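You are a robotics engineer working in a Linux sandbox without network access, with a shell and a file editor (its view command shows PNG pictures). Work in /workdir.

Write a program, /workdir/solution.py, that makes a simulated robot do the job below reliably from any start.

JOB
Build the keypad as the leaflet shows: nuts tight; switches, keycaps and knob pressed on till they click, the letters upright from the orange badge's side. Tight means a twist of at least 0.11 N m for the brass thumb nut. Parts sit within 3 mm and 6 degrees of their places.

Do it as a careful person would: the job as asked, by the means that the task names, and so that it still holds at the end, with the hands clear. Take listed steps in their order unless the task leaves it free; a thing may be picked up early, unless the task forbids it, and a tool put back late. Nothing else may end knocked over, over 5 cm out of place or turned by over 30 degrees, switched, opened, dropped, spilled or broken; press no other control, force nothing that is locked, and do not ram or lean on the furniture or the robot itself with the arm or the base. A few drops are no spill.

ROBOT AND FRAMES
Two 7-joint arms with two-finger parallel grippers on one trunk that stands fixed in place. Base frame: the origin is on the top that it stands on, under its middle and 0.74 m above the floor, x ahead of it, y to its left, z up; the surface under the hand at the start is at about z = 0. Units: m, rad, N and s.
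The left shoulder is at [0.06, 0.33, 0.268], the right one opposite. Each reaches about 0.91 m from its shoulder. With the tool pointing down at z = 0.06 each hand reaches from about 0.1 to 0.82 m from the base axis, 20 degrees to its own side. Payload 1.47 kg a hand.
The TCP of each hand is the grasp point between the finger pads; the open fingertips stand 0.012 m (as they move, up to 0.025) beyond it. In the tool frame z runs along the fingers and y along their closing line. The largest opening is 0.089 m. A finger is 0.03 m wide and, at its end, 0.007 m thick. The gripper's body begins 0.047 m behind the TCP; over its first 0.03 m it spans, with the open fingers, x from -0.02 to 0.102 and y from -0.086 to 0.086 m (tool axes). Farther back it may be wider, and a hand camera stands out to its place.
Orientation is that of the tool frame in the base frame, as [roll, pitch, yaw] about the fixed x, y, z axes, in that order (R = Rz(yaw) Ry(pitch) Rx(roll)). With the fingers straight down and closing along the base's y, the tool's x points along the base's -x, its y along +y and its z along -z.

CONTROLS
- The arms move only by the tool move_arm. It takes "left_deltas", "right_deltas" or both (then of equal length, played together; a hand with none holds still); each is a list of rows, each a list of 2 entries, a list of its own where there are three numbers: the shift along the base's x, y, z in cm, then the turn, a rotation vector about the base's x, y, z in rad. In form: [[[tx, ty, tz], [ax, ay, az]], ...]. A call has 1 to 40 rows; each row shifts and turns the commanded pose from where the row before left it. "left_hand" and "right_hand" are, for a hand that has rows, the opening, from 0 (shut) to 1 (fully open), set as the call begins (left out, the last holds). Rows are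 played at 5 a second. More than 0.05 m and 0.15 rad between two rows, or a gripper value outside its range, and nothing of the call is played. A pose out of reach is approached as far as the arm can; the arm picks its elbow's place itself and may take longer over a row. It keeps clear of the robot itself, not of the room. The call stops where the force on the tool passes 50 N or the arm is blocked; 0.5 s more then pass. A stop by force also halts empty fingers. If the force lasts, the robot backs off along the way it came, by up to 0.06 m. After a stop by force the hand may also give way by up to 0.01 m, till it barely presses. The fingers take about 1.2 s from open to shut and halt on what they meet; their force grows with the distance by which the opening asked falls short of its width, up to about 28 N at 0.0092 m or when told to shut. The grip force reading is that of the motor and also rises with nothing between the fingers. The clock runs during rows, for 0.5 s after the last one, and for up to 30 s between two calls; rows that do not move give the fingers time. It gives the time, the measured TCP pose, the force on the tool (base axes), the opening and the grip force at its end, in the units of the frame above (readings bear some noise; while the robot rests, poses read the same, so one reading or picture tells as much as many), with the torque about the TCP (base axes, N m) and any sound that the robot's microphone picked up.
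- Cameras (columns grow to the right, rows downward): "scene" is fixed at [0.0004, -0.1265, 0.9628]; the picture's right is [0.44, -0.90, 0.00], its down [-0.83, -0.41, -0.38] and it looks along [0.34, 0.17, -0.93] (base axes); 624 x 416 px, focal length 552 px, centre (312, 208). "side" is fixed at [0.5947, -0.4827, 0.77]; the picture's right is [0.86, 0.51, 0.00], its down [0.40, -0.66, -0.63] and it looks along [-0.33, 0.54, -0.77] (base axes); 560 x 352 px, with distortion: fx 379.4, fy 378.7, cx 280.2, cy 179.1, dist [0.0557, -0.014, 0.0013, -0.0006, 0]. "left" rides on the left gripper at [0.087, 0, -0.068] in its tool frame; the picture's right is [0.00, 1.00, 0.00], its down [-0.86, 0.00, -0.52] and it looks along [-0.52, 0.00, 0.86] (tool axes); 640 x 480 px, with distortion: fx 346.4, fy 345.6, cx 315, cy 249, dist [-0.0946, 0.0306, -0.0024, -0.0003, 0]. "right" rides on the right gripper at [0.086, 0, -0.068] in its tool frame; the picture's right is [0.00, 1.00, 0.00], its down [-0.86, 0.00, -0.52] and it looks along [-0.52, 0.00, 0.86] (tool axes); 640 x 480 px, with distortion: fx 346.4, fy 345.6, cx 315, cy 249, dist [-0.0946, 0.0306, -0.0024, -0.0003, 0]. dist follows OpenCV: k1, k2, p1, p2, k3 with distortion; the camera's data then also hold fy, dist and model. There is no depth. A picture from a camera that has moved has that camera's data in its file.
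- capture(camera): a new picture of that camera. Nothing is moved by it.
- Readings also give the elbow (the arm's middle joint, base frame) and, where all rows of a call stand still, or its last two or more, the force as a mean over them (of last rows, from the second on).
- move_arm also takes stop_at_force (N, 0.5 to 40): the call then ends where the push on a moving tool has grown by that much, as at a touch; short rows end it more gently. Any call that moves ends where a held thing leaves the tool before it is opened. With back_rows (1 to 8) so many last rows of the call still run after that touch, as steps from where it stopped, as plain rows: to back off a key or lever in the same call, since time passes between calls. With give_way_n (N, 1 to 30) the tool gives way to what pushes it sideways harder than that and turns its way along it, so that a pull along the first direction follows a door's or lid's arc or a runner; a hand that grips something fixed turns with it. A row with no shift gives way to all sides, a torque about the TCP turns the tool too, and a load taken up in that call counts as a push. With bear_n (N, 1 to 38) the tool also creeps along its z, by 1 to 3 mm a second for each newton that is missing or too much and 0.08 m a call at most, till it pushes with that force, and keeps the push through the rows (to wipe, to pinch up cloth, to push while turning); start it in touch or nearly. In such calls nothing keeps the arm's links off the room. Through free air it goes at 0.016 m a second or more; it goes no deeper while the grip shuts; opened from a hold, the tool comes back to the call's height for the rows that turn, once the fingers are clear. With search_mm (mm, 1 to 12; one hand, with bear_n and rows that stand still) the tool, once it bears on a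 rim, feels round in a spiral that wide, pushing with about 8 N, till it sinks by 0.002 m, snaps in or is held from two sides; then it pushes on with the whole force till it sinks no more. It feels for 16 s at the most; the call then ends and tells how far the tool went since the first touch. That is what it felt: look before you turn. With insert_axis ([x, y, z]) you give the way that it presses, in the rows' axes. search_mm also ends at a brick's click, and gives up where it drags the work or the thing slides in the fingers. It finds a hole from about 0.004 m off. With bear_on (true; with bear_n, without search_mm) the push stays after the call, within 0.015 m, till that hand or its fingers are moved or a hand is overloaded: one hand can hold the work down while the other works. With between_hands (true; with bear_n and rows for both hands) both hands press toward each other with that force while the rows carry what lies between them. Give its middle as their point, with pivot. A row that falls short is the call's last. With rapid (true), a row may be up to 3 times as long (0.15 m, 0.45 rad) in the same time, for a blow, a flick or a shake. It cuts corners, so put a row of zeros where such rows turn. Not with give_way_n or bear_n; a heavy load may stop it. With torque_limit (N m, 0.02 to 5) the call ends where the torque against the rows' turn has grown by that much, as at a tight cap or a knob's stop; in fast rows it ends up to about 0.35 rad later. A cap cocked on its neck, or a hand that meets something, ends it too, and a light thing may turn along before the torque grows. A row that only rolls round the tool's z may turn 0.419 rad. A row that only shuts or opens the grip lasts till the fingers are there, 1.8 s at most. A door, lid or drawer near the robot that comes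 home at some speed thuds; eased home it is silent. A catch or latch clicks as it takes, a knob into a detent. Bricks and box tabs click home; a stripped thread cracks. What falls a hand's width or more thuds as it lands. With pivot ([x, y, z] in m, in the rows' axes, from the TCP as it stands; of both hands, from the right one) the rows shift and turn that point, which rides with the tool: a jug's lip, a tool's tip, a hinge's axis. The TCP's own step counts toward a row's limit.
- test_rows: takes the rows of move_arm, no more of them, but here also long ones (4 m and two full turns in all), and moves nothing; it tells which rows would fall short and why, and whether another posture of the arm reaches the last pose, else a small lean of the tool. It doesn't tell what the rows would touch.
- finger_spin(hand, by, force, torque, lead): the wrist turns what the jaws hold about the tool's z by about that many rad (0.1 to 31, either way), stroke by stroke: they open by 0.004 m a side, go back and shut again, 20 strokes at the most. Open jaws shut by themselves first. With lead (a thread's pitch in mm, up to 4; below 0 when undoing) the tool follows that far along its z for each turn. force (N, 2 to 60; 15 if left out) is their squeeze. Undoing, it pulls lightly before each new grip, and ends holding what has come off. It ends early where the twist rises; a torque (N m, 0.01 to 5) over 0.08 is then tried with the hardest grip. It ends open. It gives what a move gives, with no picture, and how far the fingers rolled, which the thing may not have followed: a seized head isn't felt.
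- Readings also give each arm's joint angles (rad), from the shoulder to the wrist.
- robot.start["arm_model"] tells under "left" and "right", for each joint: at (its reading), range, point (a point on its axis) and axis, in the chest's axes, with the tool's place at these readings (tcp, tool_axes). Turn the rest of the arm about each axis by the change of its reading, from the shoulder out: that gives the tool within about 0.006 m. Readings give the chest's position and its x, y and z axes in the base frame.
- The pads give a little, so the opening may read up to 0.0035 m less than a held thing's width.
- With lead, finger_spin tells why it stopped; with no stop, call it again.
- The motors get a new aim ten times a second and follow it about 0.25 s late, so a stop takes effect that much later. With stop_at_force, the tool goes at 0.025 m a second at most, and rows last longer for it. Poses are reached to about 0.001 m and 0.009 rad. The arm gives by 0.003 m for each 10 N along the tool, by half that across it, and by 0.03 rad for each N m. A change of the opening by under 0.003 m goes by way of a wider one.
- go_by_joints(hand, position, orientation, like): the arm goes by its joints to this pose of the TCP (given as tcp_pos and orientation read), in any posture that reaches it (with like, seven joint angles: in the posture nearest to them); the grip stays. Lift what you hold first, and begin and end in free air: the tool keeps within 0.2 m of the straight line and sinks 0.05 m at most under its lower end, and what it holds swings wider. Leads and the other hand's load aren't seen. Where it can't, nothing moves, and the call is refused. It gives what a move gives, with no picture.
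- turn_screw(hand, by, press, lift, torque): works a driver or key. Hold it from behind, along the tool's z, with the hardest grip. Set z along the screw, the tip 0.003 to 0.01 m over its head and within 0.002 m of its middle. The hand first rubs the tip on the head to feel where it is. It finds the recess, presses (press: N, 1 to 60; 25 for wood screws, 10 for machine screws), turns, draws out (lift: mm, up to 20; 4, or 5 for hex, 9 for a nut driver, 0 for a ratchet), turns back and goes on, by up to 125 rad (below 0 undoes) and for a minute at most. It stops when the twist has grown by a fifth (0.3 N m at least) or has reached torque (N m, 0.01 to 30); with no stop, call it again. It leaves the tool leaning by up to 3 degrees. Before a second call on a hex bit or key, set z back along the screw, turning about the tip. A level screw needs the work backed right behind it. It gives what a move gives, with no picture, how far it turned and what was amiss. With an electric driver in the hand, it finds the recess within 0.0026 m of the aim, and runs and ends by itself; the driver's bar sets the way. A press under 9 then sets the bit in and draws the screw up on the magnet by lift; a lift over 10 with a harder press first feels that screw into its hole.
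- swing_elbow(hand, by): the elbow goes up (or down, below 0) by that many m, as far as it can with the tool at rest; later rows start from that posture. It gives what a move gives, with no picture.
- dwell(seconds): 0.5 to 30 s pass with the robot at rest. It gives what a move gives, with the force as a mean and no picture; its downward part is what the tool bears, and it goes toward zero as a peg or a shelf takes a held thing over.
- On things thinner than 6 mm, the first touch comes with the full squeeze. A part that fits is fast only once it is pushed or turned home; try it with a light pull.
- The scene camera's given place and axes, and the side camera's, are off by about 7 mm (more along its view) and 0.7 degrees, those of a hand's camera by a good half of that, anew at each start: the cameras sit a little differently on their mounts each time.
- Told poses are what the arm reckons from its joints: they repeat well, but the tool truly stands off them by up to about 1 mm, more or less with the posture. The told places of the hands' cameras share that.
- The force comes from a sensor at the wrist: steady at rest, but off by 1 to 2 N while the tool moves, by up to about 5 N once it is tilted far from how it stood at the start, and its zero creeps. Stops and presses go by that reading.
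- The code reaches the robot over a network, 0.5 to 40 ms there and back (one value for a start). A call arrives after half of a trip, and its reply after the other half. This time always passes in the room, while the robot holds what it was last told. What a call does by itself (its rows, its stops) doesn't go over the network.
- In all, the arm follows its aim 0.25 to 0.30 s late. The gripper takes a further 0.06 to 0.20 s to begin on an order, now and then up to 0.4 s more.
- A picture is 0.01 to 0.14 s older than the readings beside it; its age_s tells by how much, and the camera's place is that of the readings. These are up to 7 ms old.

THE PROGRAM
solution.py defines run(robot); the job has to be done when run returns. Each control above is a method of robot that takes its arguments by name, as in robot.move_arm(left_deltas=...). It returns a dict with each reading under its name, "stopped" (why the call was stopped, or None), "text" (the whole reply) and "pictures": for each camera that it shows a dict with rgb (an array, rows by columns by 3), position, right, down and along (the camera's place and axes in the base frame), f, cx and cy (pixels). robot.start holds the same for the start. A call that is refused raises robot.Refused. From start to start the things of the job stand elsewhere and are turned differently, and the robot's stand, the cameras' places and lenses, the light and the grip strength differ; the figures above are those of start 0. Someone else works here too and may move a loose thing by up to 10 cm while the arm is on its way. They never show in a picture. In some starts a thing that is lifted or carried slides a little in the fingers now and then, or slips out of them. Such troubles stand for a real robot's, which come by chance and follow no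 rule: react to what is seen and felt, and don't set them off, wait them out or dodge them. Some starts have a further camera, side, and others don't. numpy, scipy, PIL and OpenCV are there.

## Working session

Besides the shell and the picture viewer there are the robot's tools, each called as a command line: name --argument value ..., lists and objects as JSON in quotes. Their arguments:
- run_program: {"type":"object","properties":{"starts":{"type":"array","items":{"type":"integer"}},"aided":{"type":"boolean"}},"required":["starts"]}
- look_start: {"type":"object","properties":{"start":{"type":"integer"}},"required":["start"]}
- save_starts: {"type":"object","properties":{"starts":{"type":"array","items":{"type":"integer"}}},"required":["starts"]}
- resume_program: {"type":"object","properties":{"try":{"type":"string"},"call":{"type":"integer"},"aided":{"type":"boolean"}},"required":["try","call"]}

Start 0 reads:
time_s: 0.0
left_tcp_pos: [0.443, 0.1333, 0.2601]
left_orientation: [-3.14, 0.0, -3.14]
left_force: [0.0, 0.0, 0.0]
left_ft_torque: [0.0, 0.0, 0.0]
left_width: 0.0889
left_grasp_force: 0.1
left_joint angles: [0.702, -0.154, -0.215, 2.11, -0.033, 1.18, -2.637]
left_elbow: [0.072, 0.3349, 0.565]
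right_tcp_pos: [0.3665, -0.1381, 0.3532]
right_orientation: [-3.141, 0.0, -3.142]
right_force: [0.0, 0.0, 0.0]
right_ft_torque: [0.0, 0.0, 0.0]
right_width: 0.0889
right_grasp_force: 0.1
right_joint angles: [1.03, -0.426, -0.367, 2.065, -0.15, 1.478, -2.435]
right_elbow: [0.0369, -0.4049, 0.5549]
chest position: [0.0001, 0.0002, 0.2679]
chest axes: [[1.0, 0.0004, 0.0], [-0.0004, 1.0, 0.0], [0.0, 0.0, 1.0]]
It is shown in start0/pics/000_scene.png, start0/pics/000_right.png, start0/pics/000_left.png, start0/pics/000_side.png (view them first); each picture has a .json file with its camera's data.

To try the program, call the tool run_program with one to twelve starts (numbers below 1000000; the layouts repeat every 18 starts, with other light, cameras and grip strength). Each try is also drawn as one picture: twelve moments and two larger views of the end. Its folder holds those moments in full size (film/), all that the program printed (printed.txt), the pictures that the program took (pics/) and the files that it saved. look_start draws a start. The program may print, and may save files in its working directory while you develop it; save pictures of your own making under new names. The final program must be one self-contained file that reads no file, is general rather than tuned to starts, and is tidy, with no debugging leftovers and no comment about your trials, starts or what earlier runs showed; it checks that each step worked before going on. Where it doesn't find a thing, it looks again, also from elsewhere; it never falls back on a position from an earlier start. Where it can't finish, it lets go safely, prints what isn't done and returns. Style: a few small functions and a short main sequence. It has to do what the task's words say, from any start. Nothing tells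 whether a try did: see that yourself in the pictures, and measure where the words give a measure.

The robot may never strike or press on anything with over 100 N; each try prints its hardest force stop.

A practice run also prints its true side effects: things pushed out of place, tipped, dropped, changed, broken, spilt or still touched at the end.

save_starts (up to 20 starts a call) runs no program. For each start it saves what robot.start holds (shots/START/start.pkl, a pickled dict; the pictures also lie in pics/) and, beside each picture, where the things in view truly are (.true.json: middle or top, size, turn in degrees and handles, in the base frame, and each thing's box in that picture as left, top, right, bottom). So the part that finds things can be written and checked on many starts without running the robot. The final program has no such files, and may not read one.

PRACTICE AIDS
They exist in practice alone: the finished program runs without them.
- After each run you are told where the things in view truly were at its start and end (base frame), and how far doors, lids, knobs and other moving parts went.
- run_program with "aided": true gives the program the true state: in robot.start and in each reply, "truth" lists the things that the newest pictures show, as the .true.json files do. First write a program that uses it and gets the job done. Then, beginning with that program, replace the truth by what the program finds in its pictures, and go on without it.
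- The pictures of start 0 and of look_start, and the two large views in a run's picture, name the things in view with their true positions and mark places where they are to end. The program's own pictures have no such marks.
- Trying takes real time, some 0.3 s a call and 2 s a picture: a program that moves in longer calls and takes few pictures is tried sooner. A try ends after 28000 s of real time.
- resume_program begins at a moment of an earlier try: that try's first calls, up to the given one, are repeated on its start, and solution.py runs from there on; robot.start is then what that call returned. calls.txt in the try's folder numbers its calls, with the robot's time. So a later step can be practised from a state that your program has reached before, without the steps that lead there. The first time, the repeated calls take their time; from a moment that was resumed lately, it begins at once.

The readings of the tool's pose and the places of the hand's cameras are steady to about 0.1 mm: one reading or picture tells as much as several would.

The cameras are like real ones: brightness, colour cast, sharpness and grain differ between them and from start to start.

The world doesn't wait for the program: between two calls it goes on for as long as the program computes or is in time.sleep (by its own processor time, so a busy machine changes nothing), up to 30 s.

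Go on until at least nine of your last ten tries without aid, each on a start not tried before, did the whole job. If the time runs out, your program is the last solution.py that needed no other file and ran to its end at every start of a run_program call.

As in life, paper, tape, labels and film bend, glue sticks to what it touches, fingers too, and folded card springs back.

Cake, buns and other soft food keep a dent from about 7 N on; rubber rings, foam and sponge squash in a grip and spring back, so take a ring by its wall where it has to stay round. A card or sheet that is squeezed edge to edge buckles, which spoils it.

```bash
cd /workdir; ls -laR . | head -50; for f in start0/pics/*.json; do echo $f; cat $f; echo; done; nproc; free -g; python3 -c "import numpy, scipy, cv2, PIL; print(numpy.__version__, scipy.__version__, cv2.__version__, PIL.__version__)"; pip list 2>/dev/null
```

```text
.:
total 16
drwxr-xr-x  4 agent agent 4096 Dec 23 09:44 .
drwxr-xr-x 22 root  root  4096 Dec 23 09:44 ..
drwxr-xr-x  2 agent agent 4096 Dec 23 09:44 pics
drwxr-xr-x  3 agent agent 4096 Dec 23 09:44 start0

./pics:
total 8
drwxr-xr-x 2 agent agent 4096 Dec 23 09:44 .
drwxr-xr-x 4 agent agent 4096 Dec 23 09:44 ..

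./start0:
total 12
drwxr-xr-x 3 agent agent 4096 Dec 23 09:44 .
drwxr-xr-x 4 agent agent 4096 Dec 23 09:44 ..
drwxr-xr-x 2 agent agent 4096 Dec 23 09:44 pics

./start0/pics:
total 1560
drwxr-xr-x 2 agent agent   4096 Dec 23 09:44 .
drwxr-xr-x 3 agent agent   4096 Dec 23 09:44 ..
-rw-r--r-- 1 agent agent    275 Jan  1  1970 000_left.json
-rw-r--r-- 1 agent agent 358921 Jan  1  1970 000_left.png
-rw-r--r-- 1 agent agent    274 Jan  1  1970 000_right.json
-rw-r--r-- 1 agent agent 455783 Jan  1  1970 000_right.png
-rw-r--r-- 1 agent agent    199 Jan  1  1970 000_scene.json
-rw-r--r-- 1 agent agent 415000 Jan  1  1970 000_scene.png
-rw-r--r-- 1 agent agent    273 Jan  1  1970 000_side.json
-rw-r--r-- 1 agent agent 333182 Jan  1  1970 000_side.png
start0/pics/000_left.json
{"position": [0.3557, 0.1334, 0.3276], "right": [-0.004, 1.0, -0.0016], "down": [0.8563, 0.0041, 0.5165], "along": [0.5166, 0.0008, -0.8563], "f": 346.4, "cx": 315.0, "cy": 249.0, "fy": 345.6, "dist": [-0.0946, 0.0306, -0.0024, -0.0003, 0], "model": "radial", "age_s": 0.035}
start0/pics/000_right.json
{"position": [0.2801, -0.138, 0.4207], "right": [-0.0027, 1.0, 0.0001], "down": [0.8564, 0.0022, 0.5164], "along": [0.5164, 0.0015, -0.8564], "f": 346.4, "cx": 315.0, "cy": 249.0, "fy": 345.6, "dist": [-0.0946, 0.0306, -0.0024, -0.0003, 0], "model": "radial", "age_s": 0.03}
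start0/pics/000_scene.json
{"position": [0.0004, -0.1265, 0.9628], "right": [0.4423, -0.8968, 0.0], "down": [-0.8309, -0.4098, -0.3763], "along": [0.3375, 0.1665, -0.9265], "f": 552.0, "cx": 312.0, "cy": 208.0, "age_s": 0.079}
start0/pics/000_side.json
{"position": [0.5947, -0.4827, 0.77], "right": [0.8586, 0.5127, 0.0], "down": [0.3965, -0.6641, -0.6338], "along": [-0.325, 0.5442, -0.7735], "f": 379.4, "cx": 280.2, "cy": 179.1, "fy": 378.7, "dist": [0.0557, -0.014, 0.0013, -0.0006, 0], "model": "radial", "age_s": 0.086}
2
               total        used        free      shared  buff/cache   available
Mem:               3           0           3           0           0           3
Swap:              0           0           0
2.3.5 1.16.1 4.12.0 12.3.0
```

View /workdir/start0/pics/000_scene.png

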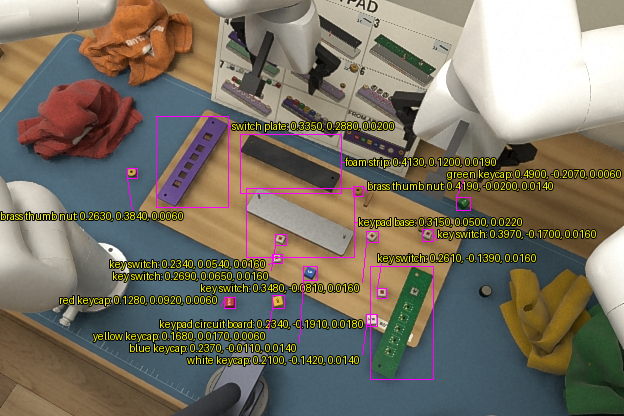

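View /workdir/start0/pics/000_right.png

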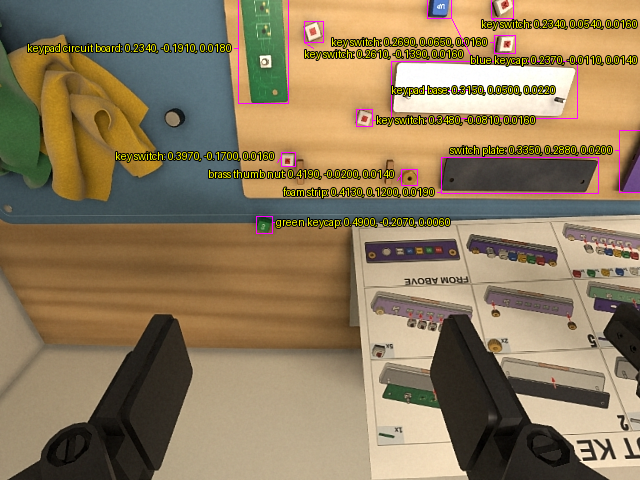

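View /workdir/start0/pics/000_left.png

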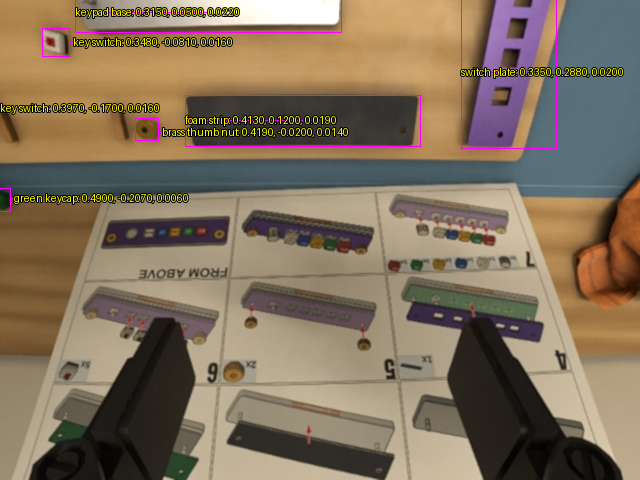

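View /workdir/start0/pics/000_side.png

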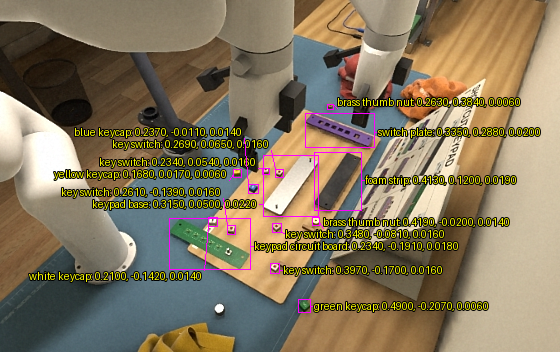

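save_starts --starts '[0,1,2,3,4,5,6,7,8,9,10,11,12,13,14,15,16,17]'

```text
shots/0: start.pkl, pics/000_scene.true.json, pics/000_right.true.json, pics/000_left.true.json, pics/000_side.true.json
shots/1: start.pkl, pics/000_scene.true.json, pics/000_right.true.json, pics/000_left.true.json, pics/000_side.true.json
shots/2: start.pkl, pics/000_scene.true.json, pics/000_right.true.json, pics/000_left.true.json, pics/000_side.true.json
shots/3: start.pkl, pics/000_scene.true.json, pics/000_right.true.json, pics/000_left.true.json, pics/000_side.true.json
shots/4: start.pkl, pics/000_scene.true.json, pics/000_right.true.json, pics/000_left.true.json, pics/000_side.true.json
shots/5: start.pkl, pics/000_scene.true.json, pics/000_right.true.json, pics/000_left.true.json, pics/000_side.true.json
shots/6: start.pkl, pics/000_scene.true.json, pics/000_right.true.json, pics/000_left.true.json, pics/000_side.true.json
shots/7: start.pkl, pics/000_scene.true.json, pics/000_right.true.json, pics/000_left.true.json, pics/000_side.true.json
shots/8: start.pkl, pics/000_scene.true.json, pics/000_right.true.json, pics/000_left.true.json, pics/000_side.true.json
shots/9: start.pkl, pics/000_scene.true.json, pics/000_right.true.json, pics/000_left.true.json, pics/000_side.true.json
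shots/10: start.pkl, pics/000_scene.true.json, pics/000_right.true.json, pics/000_left.true.json, pics/000_side.true.json
shots/11: start.pkl, pics/000_scene.true.json, pics/000_right.true.json, pics/000_left.true.json, pics/000_side.true.json
shots/12: start.pkl, pics/000_scene.true.json, pics/000_right.true.json, pics/000_left.true.json, pics/000_side.true.json
shots/13: start.pkl, pics/000_scene.true.json, pics/000_right.true.json, pics/000_left.true.json, pics/000_side.true.json
shots/14: start.pkl, pics/000_scene.true.json, pics/000_right.true.json, pics/000_left.true.json, pics/000_side.true.json
shots/15: start.pkl, pics/000_scene.true.json, pics/000_right.true.json, pics/000_left.true.json, pics/000_side.true.json
shots/16: start.pkl, pics/000_scene.true.json, pics/000_right.true.json, pics/000_left.true.json, pics/000_side.true.json
shots/17: start.pkl, pics/000_scene.true.json, pics/000_right.true.json, pics/000_left.true.json, pics/000_side.true.json
```

```bash
cd /workdir; ls -R shots/0 shots/1; cat shots/0/pics/000_scene.true.json; echo; cat shots/0/pics/000_right.true.json; echo; python3 -c "
import pickle
d=pickle.load(open('shots/0/start.pkl','rb'))
for k,v in d.items():
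    if k=='pictures':
        for c,p in v.items(): print(c,{a:(b if a!='rgb' else b.shape) for a,b in p.items()})
    else: print(k,':',v)
"
```

```text
shots/0:
pics
start.pkl

shots/0/pics:
000_left.json
000_left.png
000_left.true.json
000_right.json
000_right.png
000_right.true.json
000_scene.json
000_scene.png
000_scene.true.json
000_side.json
000_side.png
000_side.true.json

shots/1:
pics
start.pkl

shots/1/pics:
000_left.json
000_left.png
000_left.true.json
000_right.json
000_right.png
000_right.true.json
000_scene.json
000_scene.png
000_scene.true.json
000_side.json
000_side.png
000_side.true.json
{"time_s": 0.0, "things": [{"name": "keypad base", "centre": [0.315, 0.05, 0.022], "size": [0.2, 0.052, 0.027], "yaw": -90.0, "tilt": 0, "foot_top_z": [0.008, 0.035], "box": [246, 188, 354, 257]}, {"name": "foam strip", "centre": [0.413, 0.12, 0.019], "size": [0.196, 0.042, 0.003], "yaw": -90.0, "tilt": 0, "foot_top_z": [0.017, 0.02], "box": [240, 134, 341, 193]}, {"name": "keypad circuit board", "centre": [0.234, -0.191, 0.018], "size": [0.196, 0.042, 0.02], "yaw": 1.0, "tilt": 0, "foot_top_z": [0.008, 0.028], "box": [370, 266, 433, 379]}, {"name": "switch plate", "centre": [0.335, 0.288, 0.02], "size": [0.196, 0.042, 0.005], "yaw": 0.0, "tilt": 0, "foot_top_z": [0.017, 0.022], "box": [156, 116, 228, 207]}, {"name": "brass thumb nut", "centre": [0.419, -0.02, 0.014], "size": [0.017, 0.017, 0.011], "yaw": -96.0, "tilt": 0, "foot_top_z": [0.008, 0.019], "box": [353, 186, 363, 196]}, {"name": "brass thumb nut", "centre": [0.263, 0.384, 0.006], "size": [0.017, 0.017, 0.011], "yaw": 135.0, "tilt": 0, "foot_top_z": [0.0, 0.011], "box": [127, 168, 137, 178]}, {"name": "key switch", "centre": [0.234, 0.054, 0.016], "size": [0.016, 0.016, 0.016], "yaw": 123.0, "tilt": 0, "foot_top_z":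 [0.008, 0.024], "box": [272, 254, 282, 263]}, {"name": "key switch", "centre": [0.269, 0.065, 0.016], "size": [0.016, 0.016, 0.016], "yaw": 92.0, "tilt": 0, "foot_top_z": [0.008, 0.024], "box": [275, 234, 286, 245]}, {"name": "key switch", "centre": [0.261, -0.139, 0.016], "size": [0.016, 0.016, 0.016], "yaw": -160.0, "tilt": 0, "foot_top_z": [0.008, 0.024], "box": [377, 288, 386, 298]}, {"name": "key switch", "centre": [0.397, -0.17, 0.016], "size": [0.016, 0.016, 0.016], "yaw": 176.0, "tilt": 0, "foot_top_z": [0.008, 0.024], "box": [422, 229, 433, 241]}, {"name": "key switch", "centre": [0.348, -0.081, 0.016], "size": [0.016, 0.016, 0.016], "yaw": -16.0, "tilt": 0, "foot_top_z": [0.008, 0.024], "box": [366, 231, 378, 242]}, {"name": "red keycap", "centre": [0.128, 0.092, 0.006], "size": [0.018, 0.018, 0.012], "yaw": 30.0, "tilt": 0, "foot_top_z": [0.0, 0.012], "box": [224, 297, 235, 308]}, {"name": "green keycap", "centre": [0.49, -0.207, 0.006], "size": [0.018, 0.018, 0.012], "yaw": 161.0, "tilt": 0, "foot_top_z": [0.0, 0.012], "box": [456, 197, 470, 210]}, {"name": "yellow keycap", "centre": [0.168, 0.017, 0.006], "size": [0.018, 0.018, 0.012], "yaw": -139.0, "tilt": 0, "foot_top_z": [0.0, 0.012], "box": [272, 295, 284, 308]}, {"name": "blue keycap", "centre": [0.237, -0.011, 0.014], "size": [0.018, 0.018, 0.012], "yaw": -90.0, "tilt": 0, "foot_top_z": [0.008, 0.02], "box": [303, 266, 317, 280]}, {"name": "white keycap", "centre": [0.21, -0.142, 0.014], "size": [0.018, 0.018, 0.012], "yaw": 117.0, "tilt": 0, "foot_top_z": [0.008, 0.02], "box": [366, 314, 377, 326]}]}
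{"time_s": 0.0, "things": [{"name": "keypad base", "centre": [0.315, 0.05, 0.022], "size": [0.2, 0.052, 0.027], "yaw": -90.0, "tilt": 0, "foot_top_z": [0.008, 0.035], "box": [391, 61, 577, 118]}, {"name": "foam strip", "centre": [0.413, 0.12, 0.019], "size": [0.196, 0.042, 0.003], "yaw": -90.0, "tilt": 0, "foot_top_z": [0.017, 0.02], "box": [441, 157, 598, 193]}, {"name": "keypad circuit board", "centre": [0.234, -0.191, 0.018], "size": [0.196, 0.042, 0.02], "yaw": 1.0, "tilt": 0, "foot_top_z": [0.008, 0.028], "box": [238, -8, 288, 103]}, {"name": "switch plate", "centre": [0.335, 0.288, 0.02], "size": [0.196, 0.042, 0.005], "yaw": 0.0, "tilt": 0, "foot_top_z": [0.017, 0.022], "box": [619, 130, 649, 192]}, {"name": "brass thumb nut", "centre": [0.419, -0.02, 0.014], "size": [0.017, 0.017, 0.011], "yaw": -96.0, "tilt": 0, "foot_top_z": [0.008, 0.019], "box": [401, 169, 417, 185]}, {"name": "brass thumb nut", "centre": [0.263, 0.384, 0.006], "size": [0.017, 0.017, 0.011], "yaw": 135.0, "tilt": 0, "foot_top_z": [0.0, 0.011]}, {"name": "key switch", "centre": [0.234, 0.054, 0.016], "size": [0.016, 0.016, 0.016], "yaw": 123.0, "tilt": 0, "foot_top_z": [0.008, 0.024], "box": [491, -4, 513, 18]}, {"name": "key switch", "centre": [0.269, 0.065, 0.016], "size": [0.016, 0.016, 0.016], "yaw": 92.0, "tilt": 0, "foot_top_z": [0.008, 0.024], "box": [494, 35, 515, 53]}, {"name": "key switch", "centre": [0.261, -0.139, 0.016], "size": [0.016, 0.016, 0.016], "yaw": -160.0, "tilt": 0, "foot_top_z": [0.008, 0.024], "box": [304, 21, 323, 42]}, {"name": "key switch", "centre": [0.397, -0.17, 0.016], "size": [0.016, 0.016, 0.016], "yaw": 176.0, "tilt": 0, "foot_top_z": [0.008, 0.024], "box": [281, 152, 295, 166]}, {"name": "key switch", "centre": [0.348, -0.081, 0.016], "size": [0.016, 0.016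, 0.016], "yaw": -16.0, "tilt": 0, "foot_top_z": [0.008, 0.024], "box": [356, 109, 372, 126]}, {"name": "red keycap", "centre": [0.128, 0.092, 0.006], "size": [0.018, 0.018, 0.012], "yaw": 30.0, "tilt": 0, "foot_top_z": [0.0, 0.012]}, {"name": "green keycap", "centre": [0.49, -0.207, 0.006], "size": [0.018, 0.018, 0.012], "yaw": 161.0, "tilt": 0, "foot_top_z": [0.0, 0.012], "box": [256, 216, 272, 233]}, {"name": "yellow keycap", "centre": [0.168, 0.017, 0.006], "size": [0.018, 0.018, 0.012], "yaw": -139.0, "tilt": 0, "foot_top_z": [0.0, 0.012]}, {"name": "blue keycap", "centre": [0.237, -0.011, 0.014], "size": [0.018, 0.018, 0.012], "yaw": -90.0, "tilt": 0, "foot_top_z": [0.008, 0.02], "box": [427, -5, 451, 18]}, {"name": "white keycap", "centre": [0.21, -0.142, 0.014], "size": [0.018, 0.018, 0.012], "yaw": 117.0, "tilt": 0, "foot_top_z": [0.008, 0.02]}]}
stopped : None
text : time_s: 0.0
left_tcp_pos: [0.443, 0.1333, 0.2601]
left_orientation: [-3.14, 0.0, -3.14]
left_force: [0.0, 0.0, 0.0]
left_ft_torque: [0.0, 0.0, 0.0]
left_width: 0.0889
left_grasp_force: 0.1
left_joint angles: [0.702, -0.154, -0.215, 2.11, -0.033, 1.18, -2.637]
left_elbow: [0.072, 0.3349, 0.565]
right_tcp_pos: [0.3665, -0.1381, 0.3532]
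right_orientation: [-3.141, 0.0, -3.142]
right_force: [0.0, 0.0, 0.0]
right_ft_torque: [0.0, 0.0, 0.0]
right_width: 0.0889
right_grasp_force: 0.1
right_joint angles: [1.03, -0.426, -0.367, 2.065, -0.15, 1.478, -2.435]
right_elbow: [0.0369, -0.4049, 0.5549]
chest position: [0.0001, 0.0002, 0.2679]
chest axes: [[1.0, 0.0004, 0.0], [-0.0004, 1.0, 0.0], [0.0, 0.0, 1.0]]
time_s : 0.0
left_tcp_pos : [0.443, 0.1333, 0.2601]
left_orientation : [-3.14, 0.0, -3.14]
left_force : [0.0, 0.0, 0.0]
left_ft_torque : [0.0, 0.0, 0.0]
left_width : 0.0889
left_grasp_force : 0.1
left_joint angles : [0.702, -0.154, -0.215, 2.11, -0.033, 1.18, -2.637]
left_elbow : [0.072, 0.3349, 0.565]
right_tcp_pos : [0.3665, -0.1381, 0.3532]
right_orientation : [-3.141, 0.0, -3.142]
right_force : [0.0, 0.0, 0.0]
right_ft_torque : [0.0, 0.0, 0.0]
right_width : 0.0889
right_grasp_force : 0.1
right_joint angles : [1.03, -0.426, -0.367, 2.065, -0.15, 1.478, -2.435]
right_elbow : [0.0369, -0.4049, 0.5549]
chest position : [0.0001, 0.0002, 0.2679]
chest axes : [[1.0, 0.0004, 0.0], [-0.0004, 1.0, 0.0], [0.0, 0.0, 1.0]]
scene {'position': array([ 4.000e-04, -1.265e-01,  9.628e-01]), 'right': array([ 0.4423, -0.8968,  0.    ]), 'down': array([-0.8309, -0.4098, -0.3763]), 'along': array([ 0.3375,  0.1665, -0.9265]), 'f': 552.0, 'cx': 312.0, 'cy': 208.0, 'age_s': 0.079, 'rgb': (416, 624, 3)}
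right {'position': array([ 0.2801, -0.138 ,  0.4207]), 'right': array([-2.7e-03,  1.0e+00,  1.0e-04]), 'down': array([0.8564, 0.0022, 0.5164]), 'along': array([ 0.5164,  0.0015, -0.8564]), 'f': 346.4, 'cx': 315.0, 'cy': 249.0, 'fy': 345.6, 'dist': array([-0.0946,  0.0306, -0.0024, -0.0003,  0.    ]), 'model': 'radial', 'age_s': 0.03, 'rgb': (480, 640, 3)}
left {'position': array([0.3557, 0.1334, 0.3276]), 'right': array([-0.004 ,  1.    , -0.0016]), 'down': array([0.8563, 0.0041, 0.5165]), 'along': array([ 5.166e-01,  8.000e-04, -8.563e-01]), 'f': 346.4, 'cx': 315.0, 'cy': 249.0, 'fy': 345.6, 'dist': array([-0.0946,  0.0306, -0.0024, -0.0003,  0.    ]), 'model': 'radial', 'age_s': 0.035, 'rgb': (480, 640, 3)}
side {'position': array([ 0.5947, -0.4827,  0.77  ]), 'right': array([0.8586, 0.5127, 0.    ]), 'down': array([ 0.3965, -0.6641, -0.6338]), 'along': array([-0.325 ,  0.5442, -0.7735]), 'f': 379.4, 'cx': 280.2, 'cy': 179.1, 'fy': 378.7, 'dist': array([ 0.0557, -0.014 ,  0.0013, -0.0006,  0.    ]), 'model': 'radial', 'age_s': 0.086, 'rgb': (352, 560, 3)}
arm_model : {'left': {'at': [0.70197, -0.15324, -0.21433, 2.11045, -0.03386, 1.18019, -2.63754], 'range': [[-3.05433, 3.05433], [-2.02458, 2.05949], [-3.05433, 3.05433], [-0.05236, 3.15905], [-3.05433, 3.05433], [-1.65806, 3.10669], [-3.05433, 3.05433]], 'point': [[0.06, 0.33, 0.0], [0.06, 0.33, 0.0], [0.0258, 0.3589, 0.2896], [0.0718, 0.3347, 0.2974], [0.3764, 0.17, 0.239], [0.3764, 0.17, 0.239], [0.443, 0.1333, 0.142]], 'axis': [[0.0, 0.0, -1.0], [0.6457, 0.7636, 0.0], [0.1166, -0.0986, -0.9883], [0.4704, 0.8819, -0.0325], [-0.8103, 0.4462, 0.3799], [0.482, 0.8762, -0.0011], [-0.0003, 0.0015, 1.0]], 'slides': [False, False, False, False, False, False, False], 'tcp': [0.4431, 0.133, -0.0078], 'tool_axes': [[-1.0, -0.0012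, -0.0003], [-0.0012, 1.0, -0.0015], [0.0003, -0.0015, -1.0]]}, 'right': {'at': [1.03027, -0.42621, -0.36687, 2.0649, -0.14923, 1.47829, -2.43404], 'range': [[-3.05433, 3.05433], [-2.02458, 2.05949], [-3.05433, 3.05433], [-0.05236, 3.15905], [-3.05433, 3.05433], [-1.65806, 3.10669], [-3.05433, 3.05433]], 'point': [[0.06, -0.33, 0.0], [0.06, -0.33, 0.0], [-0.0023, -0.4339, 0.2668], [0.0368, -0.4053, 0.2871], [0.3088, -0.1878, 0.3319], [0.3088, -0.1878, 0.3319], [0.3666, -0.1383, 0.2349]], 'axis': [[0.0, 0.0, 1.0], [-0.8575, 0.5145, 0.0], [-0.2127, -0.3544, 0.9106], [-0.6324, 0.7603, 0.1482], [0.7566, 0.6473, -0.092], [-0.6501, 0.7599, 0.0002], [0.0002, 0.0004, -1.0]], 'slides': [False, False, False, False, False, False, False], 'tcp': [0.3666, -0.1382, 0.0851], 'tool_axes': [[-1.0, -0.0001, -0.0002], [-0.0001, 1.0, 0.0004], [0.0002, 0.0004, -1.0]]}}
```

```bash
cd /workdir; mkdir -p tmp; python3 -c "
import pickle, numpy as np, cv2
ims=[]
for s in range(18):
    d=pickle.load(open(f'shots/{s}/start.pkl','rb'))
    im=d['pictures']['scene']['rgb'][:,:,::-1].copy()
    cv2.putText(im,str(s),(5,25),0,1,(0,0,255),2)
    ims.append(im)
    print(s,list(d['pictures']),d['left_tcp_pos'],d['right_tcp_pos'],d['left_orientation'],d['right_orientation'],d['chest position'],d['pictures']['scene']['position'],d['pictures']['scene']['f'],d['pictures']['left']['f'],d['pictures']['left']['rgb'].shape,d['pictures']['scene']['rgb'].shape)
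for k in range(3):
    a=ims[k*6:k*6+6]
    cv2.imwrite(f'tmp/scenes{k}.png',np.vstack([np.hstack(a[0:2]),np.hstack(a[2:4]),np.hstack(a[4:6])]))
"
```

```text
0 ['scene', 'right', 'left', 'side'] [0.443, 0.1333, 0.2601] [0.3665, -0.1381, 0.3532] [-3.14, 0.0, -3.14] [-3.141, 0.0, -3.142] [0.0001, 0.0002, 0.2679] [ 4.000e-04 -1.265e-01  9.628e-01] 552.0 346.4 (480, 640, 3) (416, 624, 3)
1 ['scene', 'right', 'left', 'side'] [0.4282, 0.1754, 0.2618] [0.3506, -0.1748, 0.3407] [-3.141, 0.0, 3.142] [3.14, 0.002, -3.14] [-0.0001, 0.0, 0.268] [0.0205 0.0092 1.0236] 568.9 346.4 (480, 640, 3) (416, 624, 3)
2 ['scene', 'right', 'left', 'side'] [0.355, 0.2972, 0.3293] [0.4582, -0.0638, 0.2568] [3.141, 0.0, -3.141] [3.142, 0.0, 3.141] [-0.0, 0.0002, 0.2678] [-0.1066  0.0622  1.0039] 571.5 346.4 (480, 640, 3) (416, 624, 3)
3 ['scene', 'right', 'left', 'side'] [0.501, -0.026, 0.2665] [0.4184, -0.4256, 0.3112] [-3.141, 0.0, 3.142] [-3.141, 0.0, 3.14] [0.0001, 0.0, 0.268] [0.0243 0.0559 1.0147] 538.7 346.4 (480, 640, 3) (416, 624, 3)
4 ['scene', 'right', 'left', 'side'] [0.432, 0.1658, 0.3023] [0.4132, -0.2086, 0.2881] [3.141, -0.002, -3.142] [-3.14, 0.0, -3.14] [0.0001, -0.0, 0.2682] [-0.0812  0.1558  1.0253] 558.7 346.4 (480, 640, 3) (416, 624, 3)
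5 ['scene', 'right', 'left', 'side'] [0.3905, 0.0295, 0.3131] [0.4143, -0.2913, 0.281] [-3.141, 0.0, 3.142] [-3.142, 0.002, -3.14] [0.0, -0.0001, 0.2681] [ 0.0667 -0.2028  1.0126] 466.7 346.4 (480, 640, 3) (416, 624, 3)
6 ['scene', 'right', 'left', 'side'] [0.3843, 0.0748, 0.3284] [0.334, -0.2044, 0.3539] [-3.142, 0.0, 3.141] [3.141, 0.0, 3.141] [-0.0001, 0.0, 0.268] [-0.0692 -0.0106  0.959 ] 548.4 346.4 (480, 640, 3) (416, 624, 3)
7 ['scene', 'right', 'left', 'side'] [0.3452, 0.1847, 0.3471] [0.4087, -0.2172, 0.306] [-3.141, 0.0, -3.141] [3.141, 0.002, -3.141] [0.0001, -0.0001, 0.2681] [0.0107 0.072  0.9779] 571.5 346.4 (480, 640, 3) (416, 624, 3)
8 ['scene', 'right', 'left', 'side'] [0.4351, 0.1595, 0.2756] [0.3855, -0.2556, 0.3357] [-3.142, 0.002, -3.14] [3.142, 0.0, -3.14] [-0.0001, 0.0, 0.268] [-0.0425 -0.0228  0.9731] 473.1 346.4 (480, 640, 3) (416, 624, 3)
9 ['scene', 'right', 'left', 'side'] [0.3621, 0.5063, 0.257] [0.3888, 0.0459, 0.2912] [-3.141, 0.0, -3.142] [-3.14, -0.002, -3.14] [-0.0001, 0.0001, 0.2679] [ 0.5943 -0.4111  0.8602] 571.5 346.4 (480, 640, 3) (416, 624, 3)
10 ['scene', 'right', 'left', 'side'] [0.4597, 0.2172, 0.2744] [0.4272, -0.1789, 0.3108] [3.141, 0.0, 3.142] [-3.141, 0.001, 3.142] [0.0, 0.0001, 0.2679] [-0.1129 -0.1605  1.0361] 571.5 346.4 (480, 640, 3) (416, 624, 3)
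11 ['scene', 'right', 'left', 'side'] [0.5018, -0.0202, 0.3054] [0.4841, -0.4598, 0.3317] [3.141, 0.0, -3.14] [-3.141, 0.0, 3.141] [0.0001, 0.0, 0.2682] [0.0789 0.0506 1.0505] 540.3 346.4 (480, 640, 3) (416, 624, 3)
12 ['scene', 'right', 'left', 'side'] [0.4081, 0.2174, 0.2555] [0.3789, -0.1002, 0.3521] [-3.14, 0.0, -3.14] [3.14, 0.002, 3.142] [-0.0001, 0.0, 0.2679] [0.0631 0.2844 0.9862] 569.3 346.4 (480, 640, 3) (416, 624, 3)
13 ['scene', 'right', 'left', 'side'] [0.3942, 0.3598, 0.2711] [0.5394, -0.023, 0.2848] [-3.14, -0.004, 3.14] [-3.141, 0.0, -3.142] [-0.0001, -0.0001, 0.268] [ 0.0597 -0.0866  1.0582] 461.4 346.4 (480, 640, 3) (416, 624, 3)
14 ['scene', 'right', 'left', 'side'] [0.4429, 0.134, 0.2681] [0.3958, -0.241, 0.324] [-3.142, 0.0, 3.142] [-3.14, 0.0, -3.14] [0.0, -0.0001, 0.268] [ 0.0232 -0.1599  1.0388] 571.5 346.4 (480, 640, 3) (416, 624, 3)
15 ['scene', 'right', 'left', 'side'] [0.3726, 0.1197, 0.3434] [0.4277, -0.1753, 0.2676] [3.141, 0.0, 3.141] [-3.14, 0.002, -3.14] [0.0002, -0.0, 0.268] [ 0.0939 -0.281   0.9368] 571.5 346.4 (480, 640, 3) (416, 624, 3)
16 ['scene', 'right', 'left', 'side'] [0.4454, 0.1263, 0.2542] [0.4067, -0.2208, 0.3182] [3.141, 0.0, 3.141] [3.14, 0.0, -3.142] [0.0001, -0.0, 0.268] [0.0678 0.01   1.0484] 557.5 346.4 (480, 640, 3) (416, 624, 3)
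17 ['scene', 'right', 'left', 'side'] [0.4234, 0.1869, 0.2821] [0.4219, -0.1897, 0.3046] [-3.141, 0.0, -3.14] [-3.14, 0.0, -3.141] [-0.0002, -0.0, 0.2682] [-0.0918 -0.0078  0.7825] 293.9 346.4 (480, 640, 3) (416, 624, 3)
```

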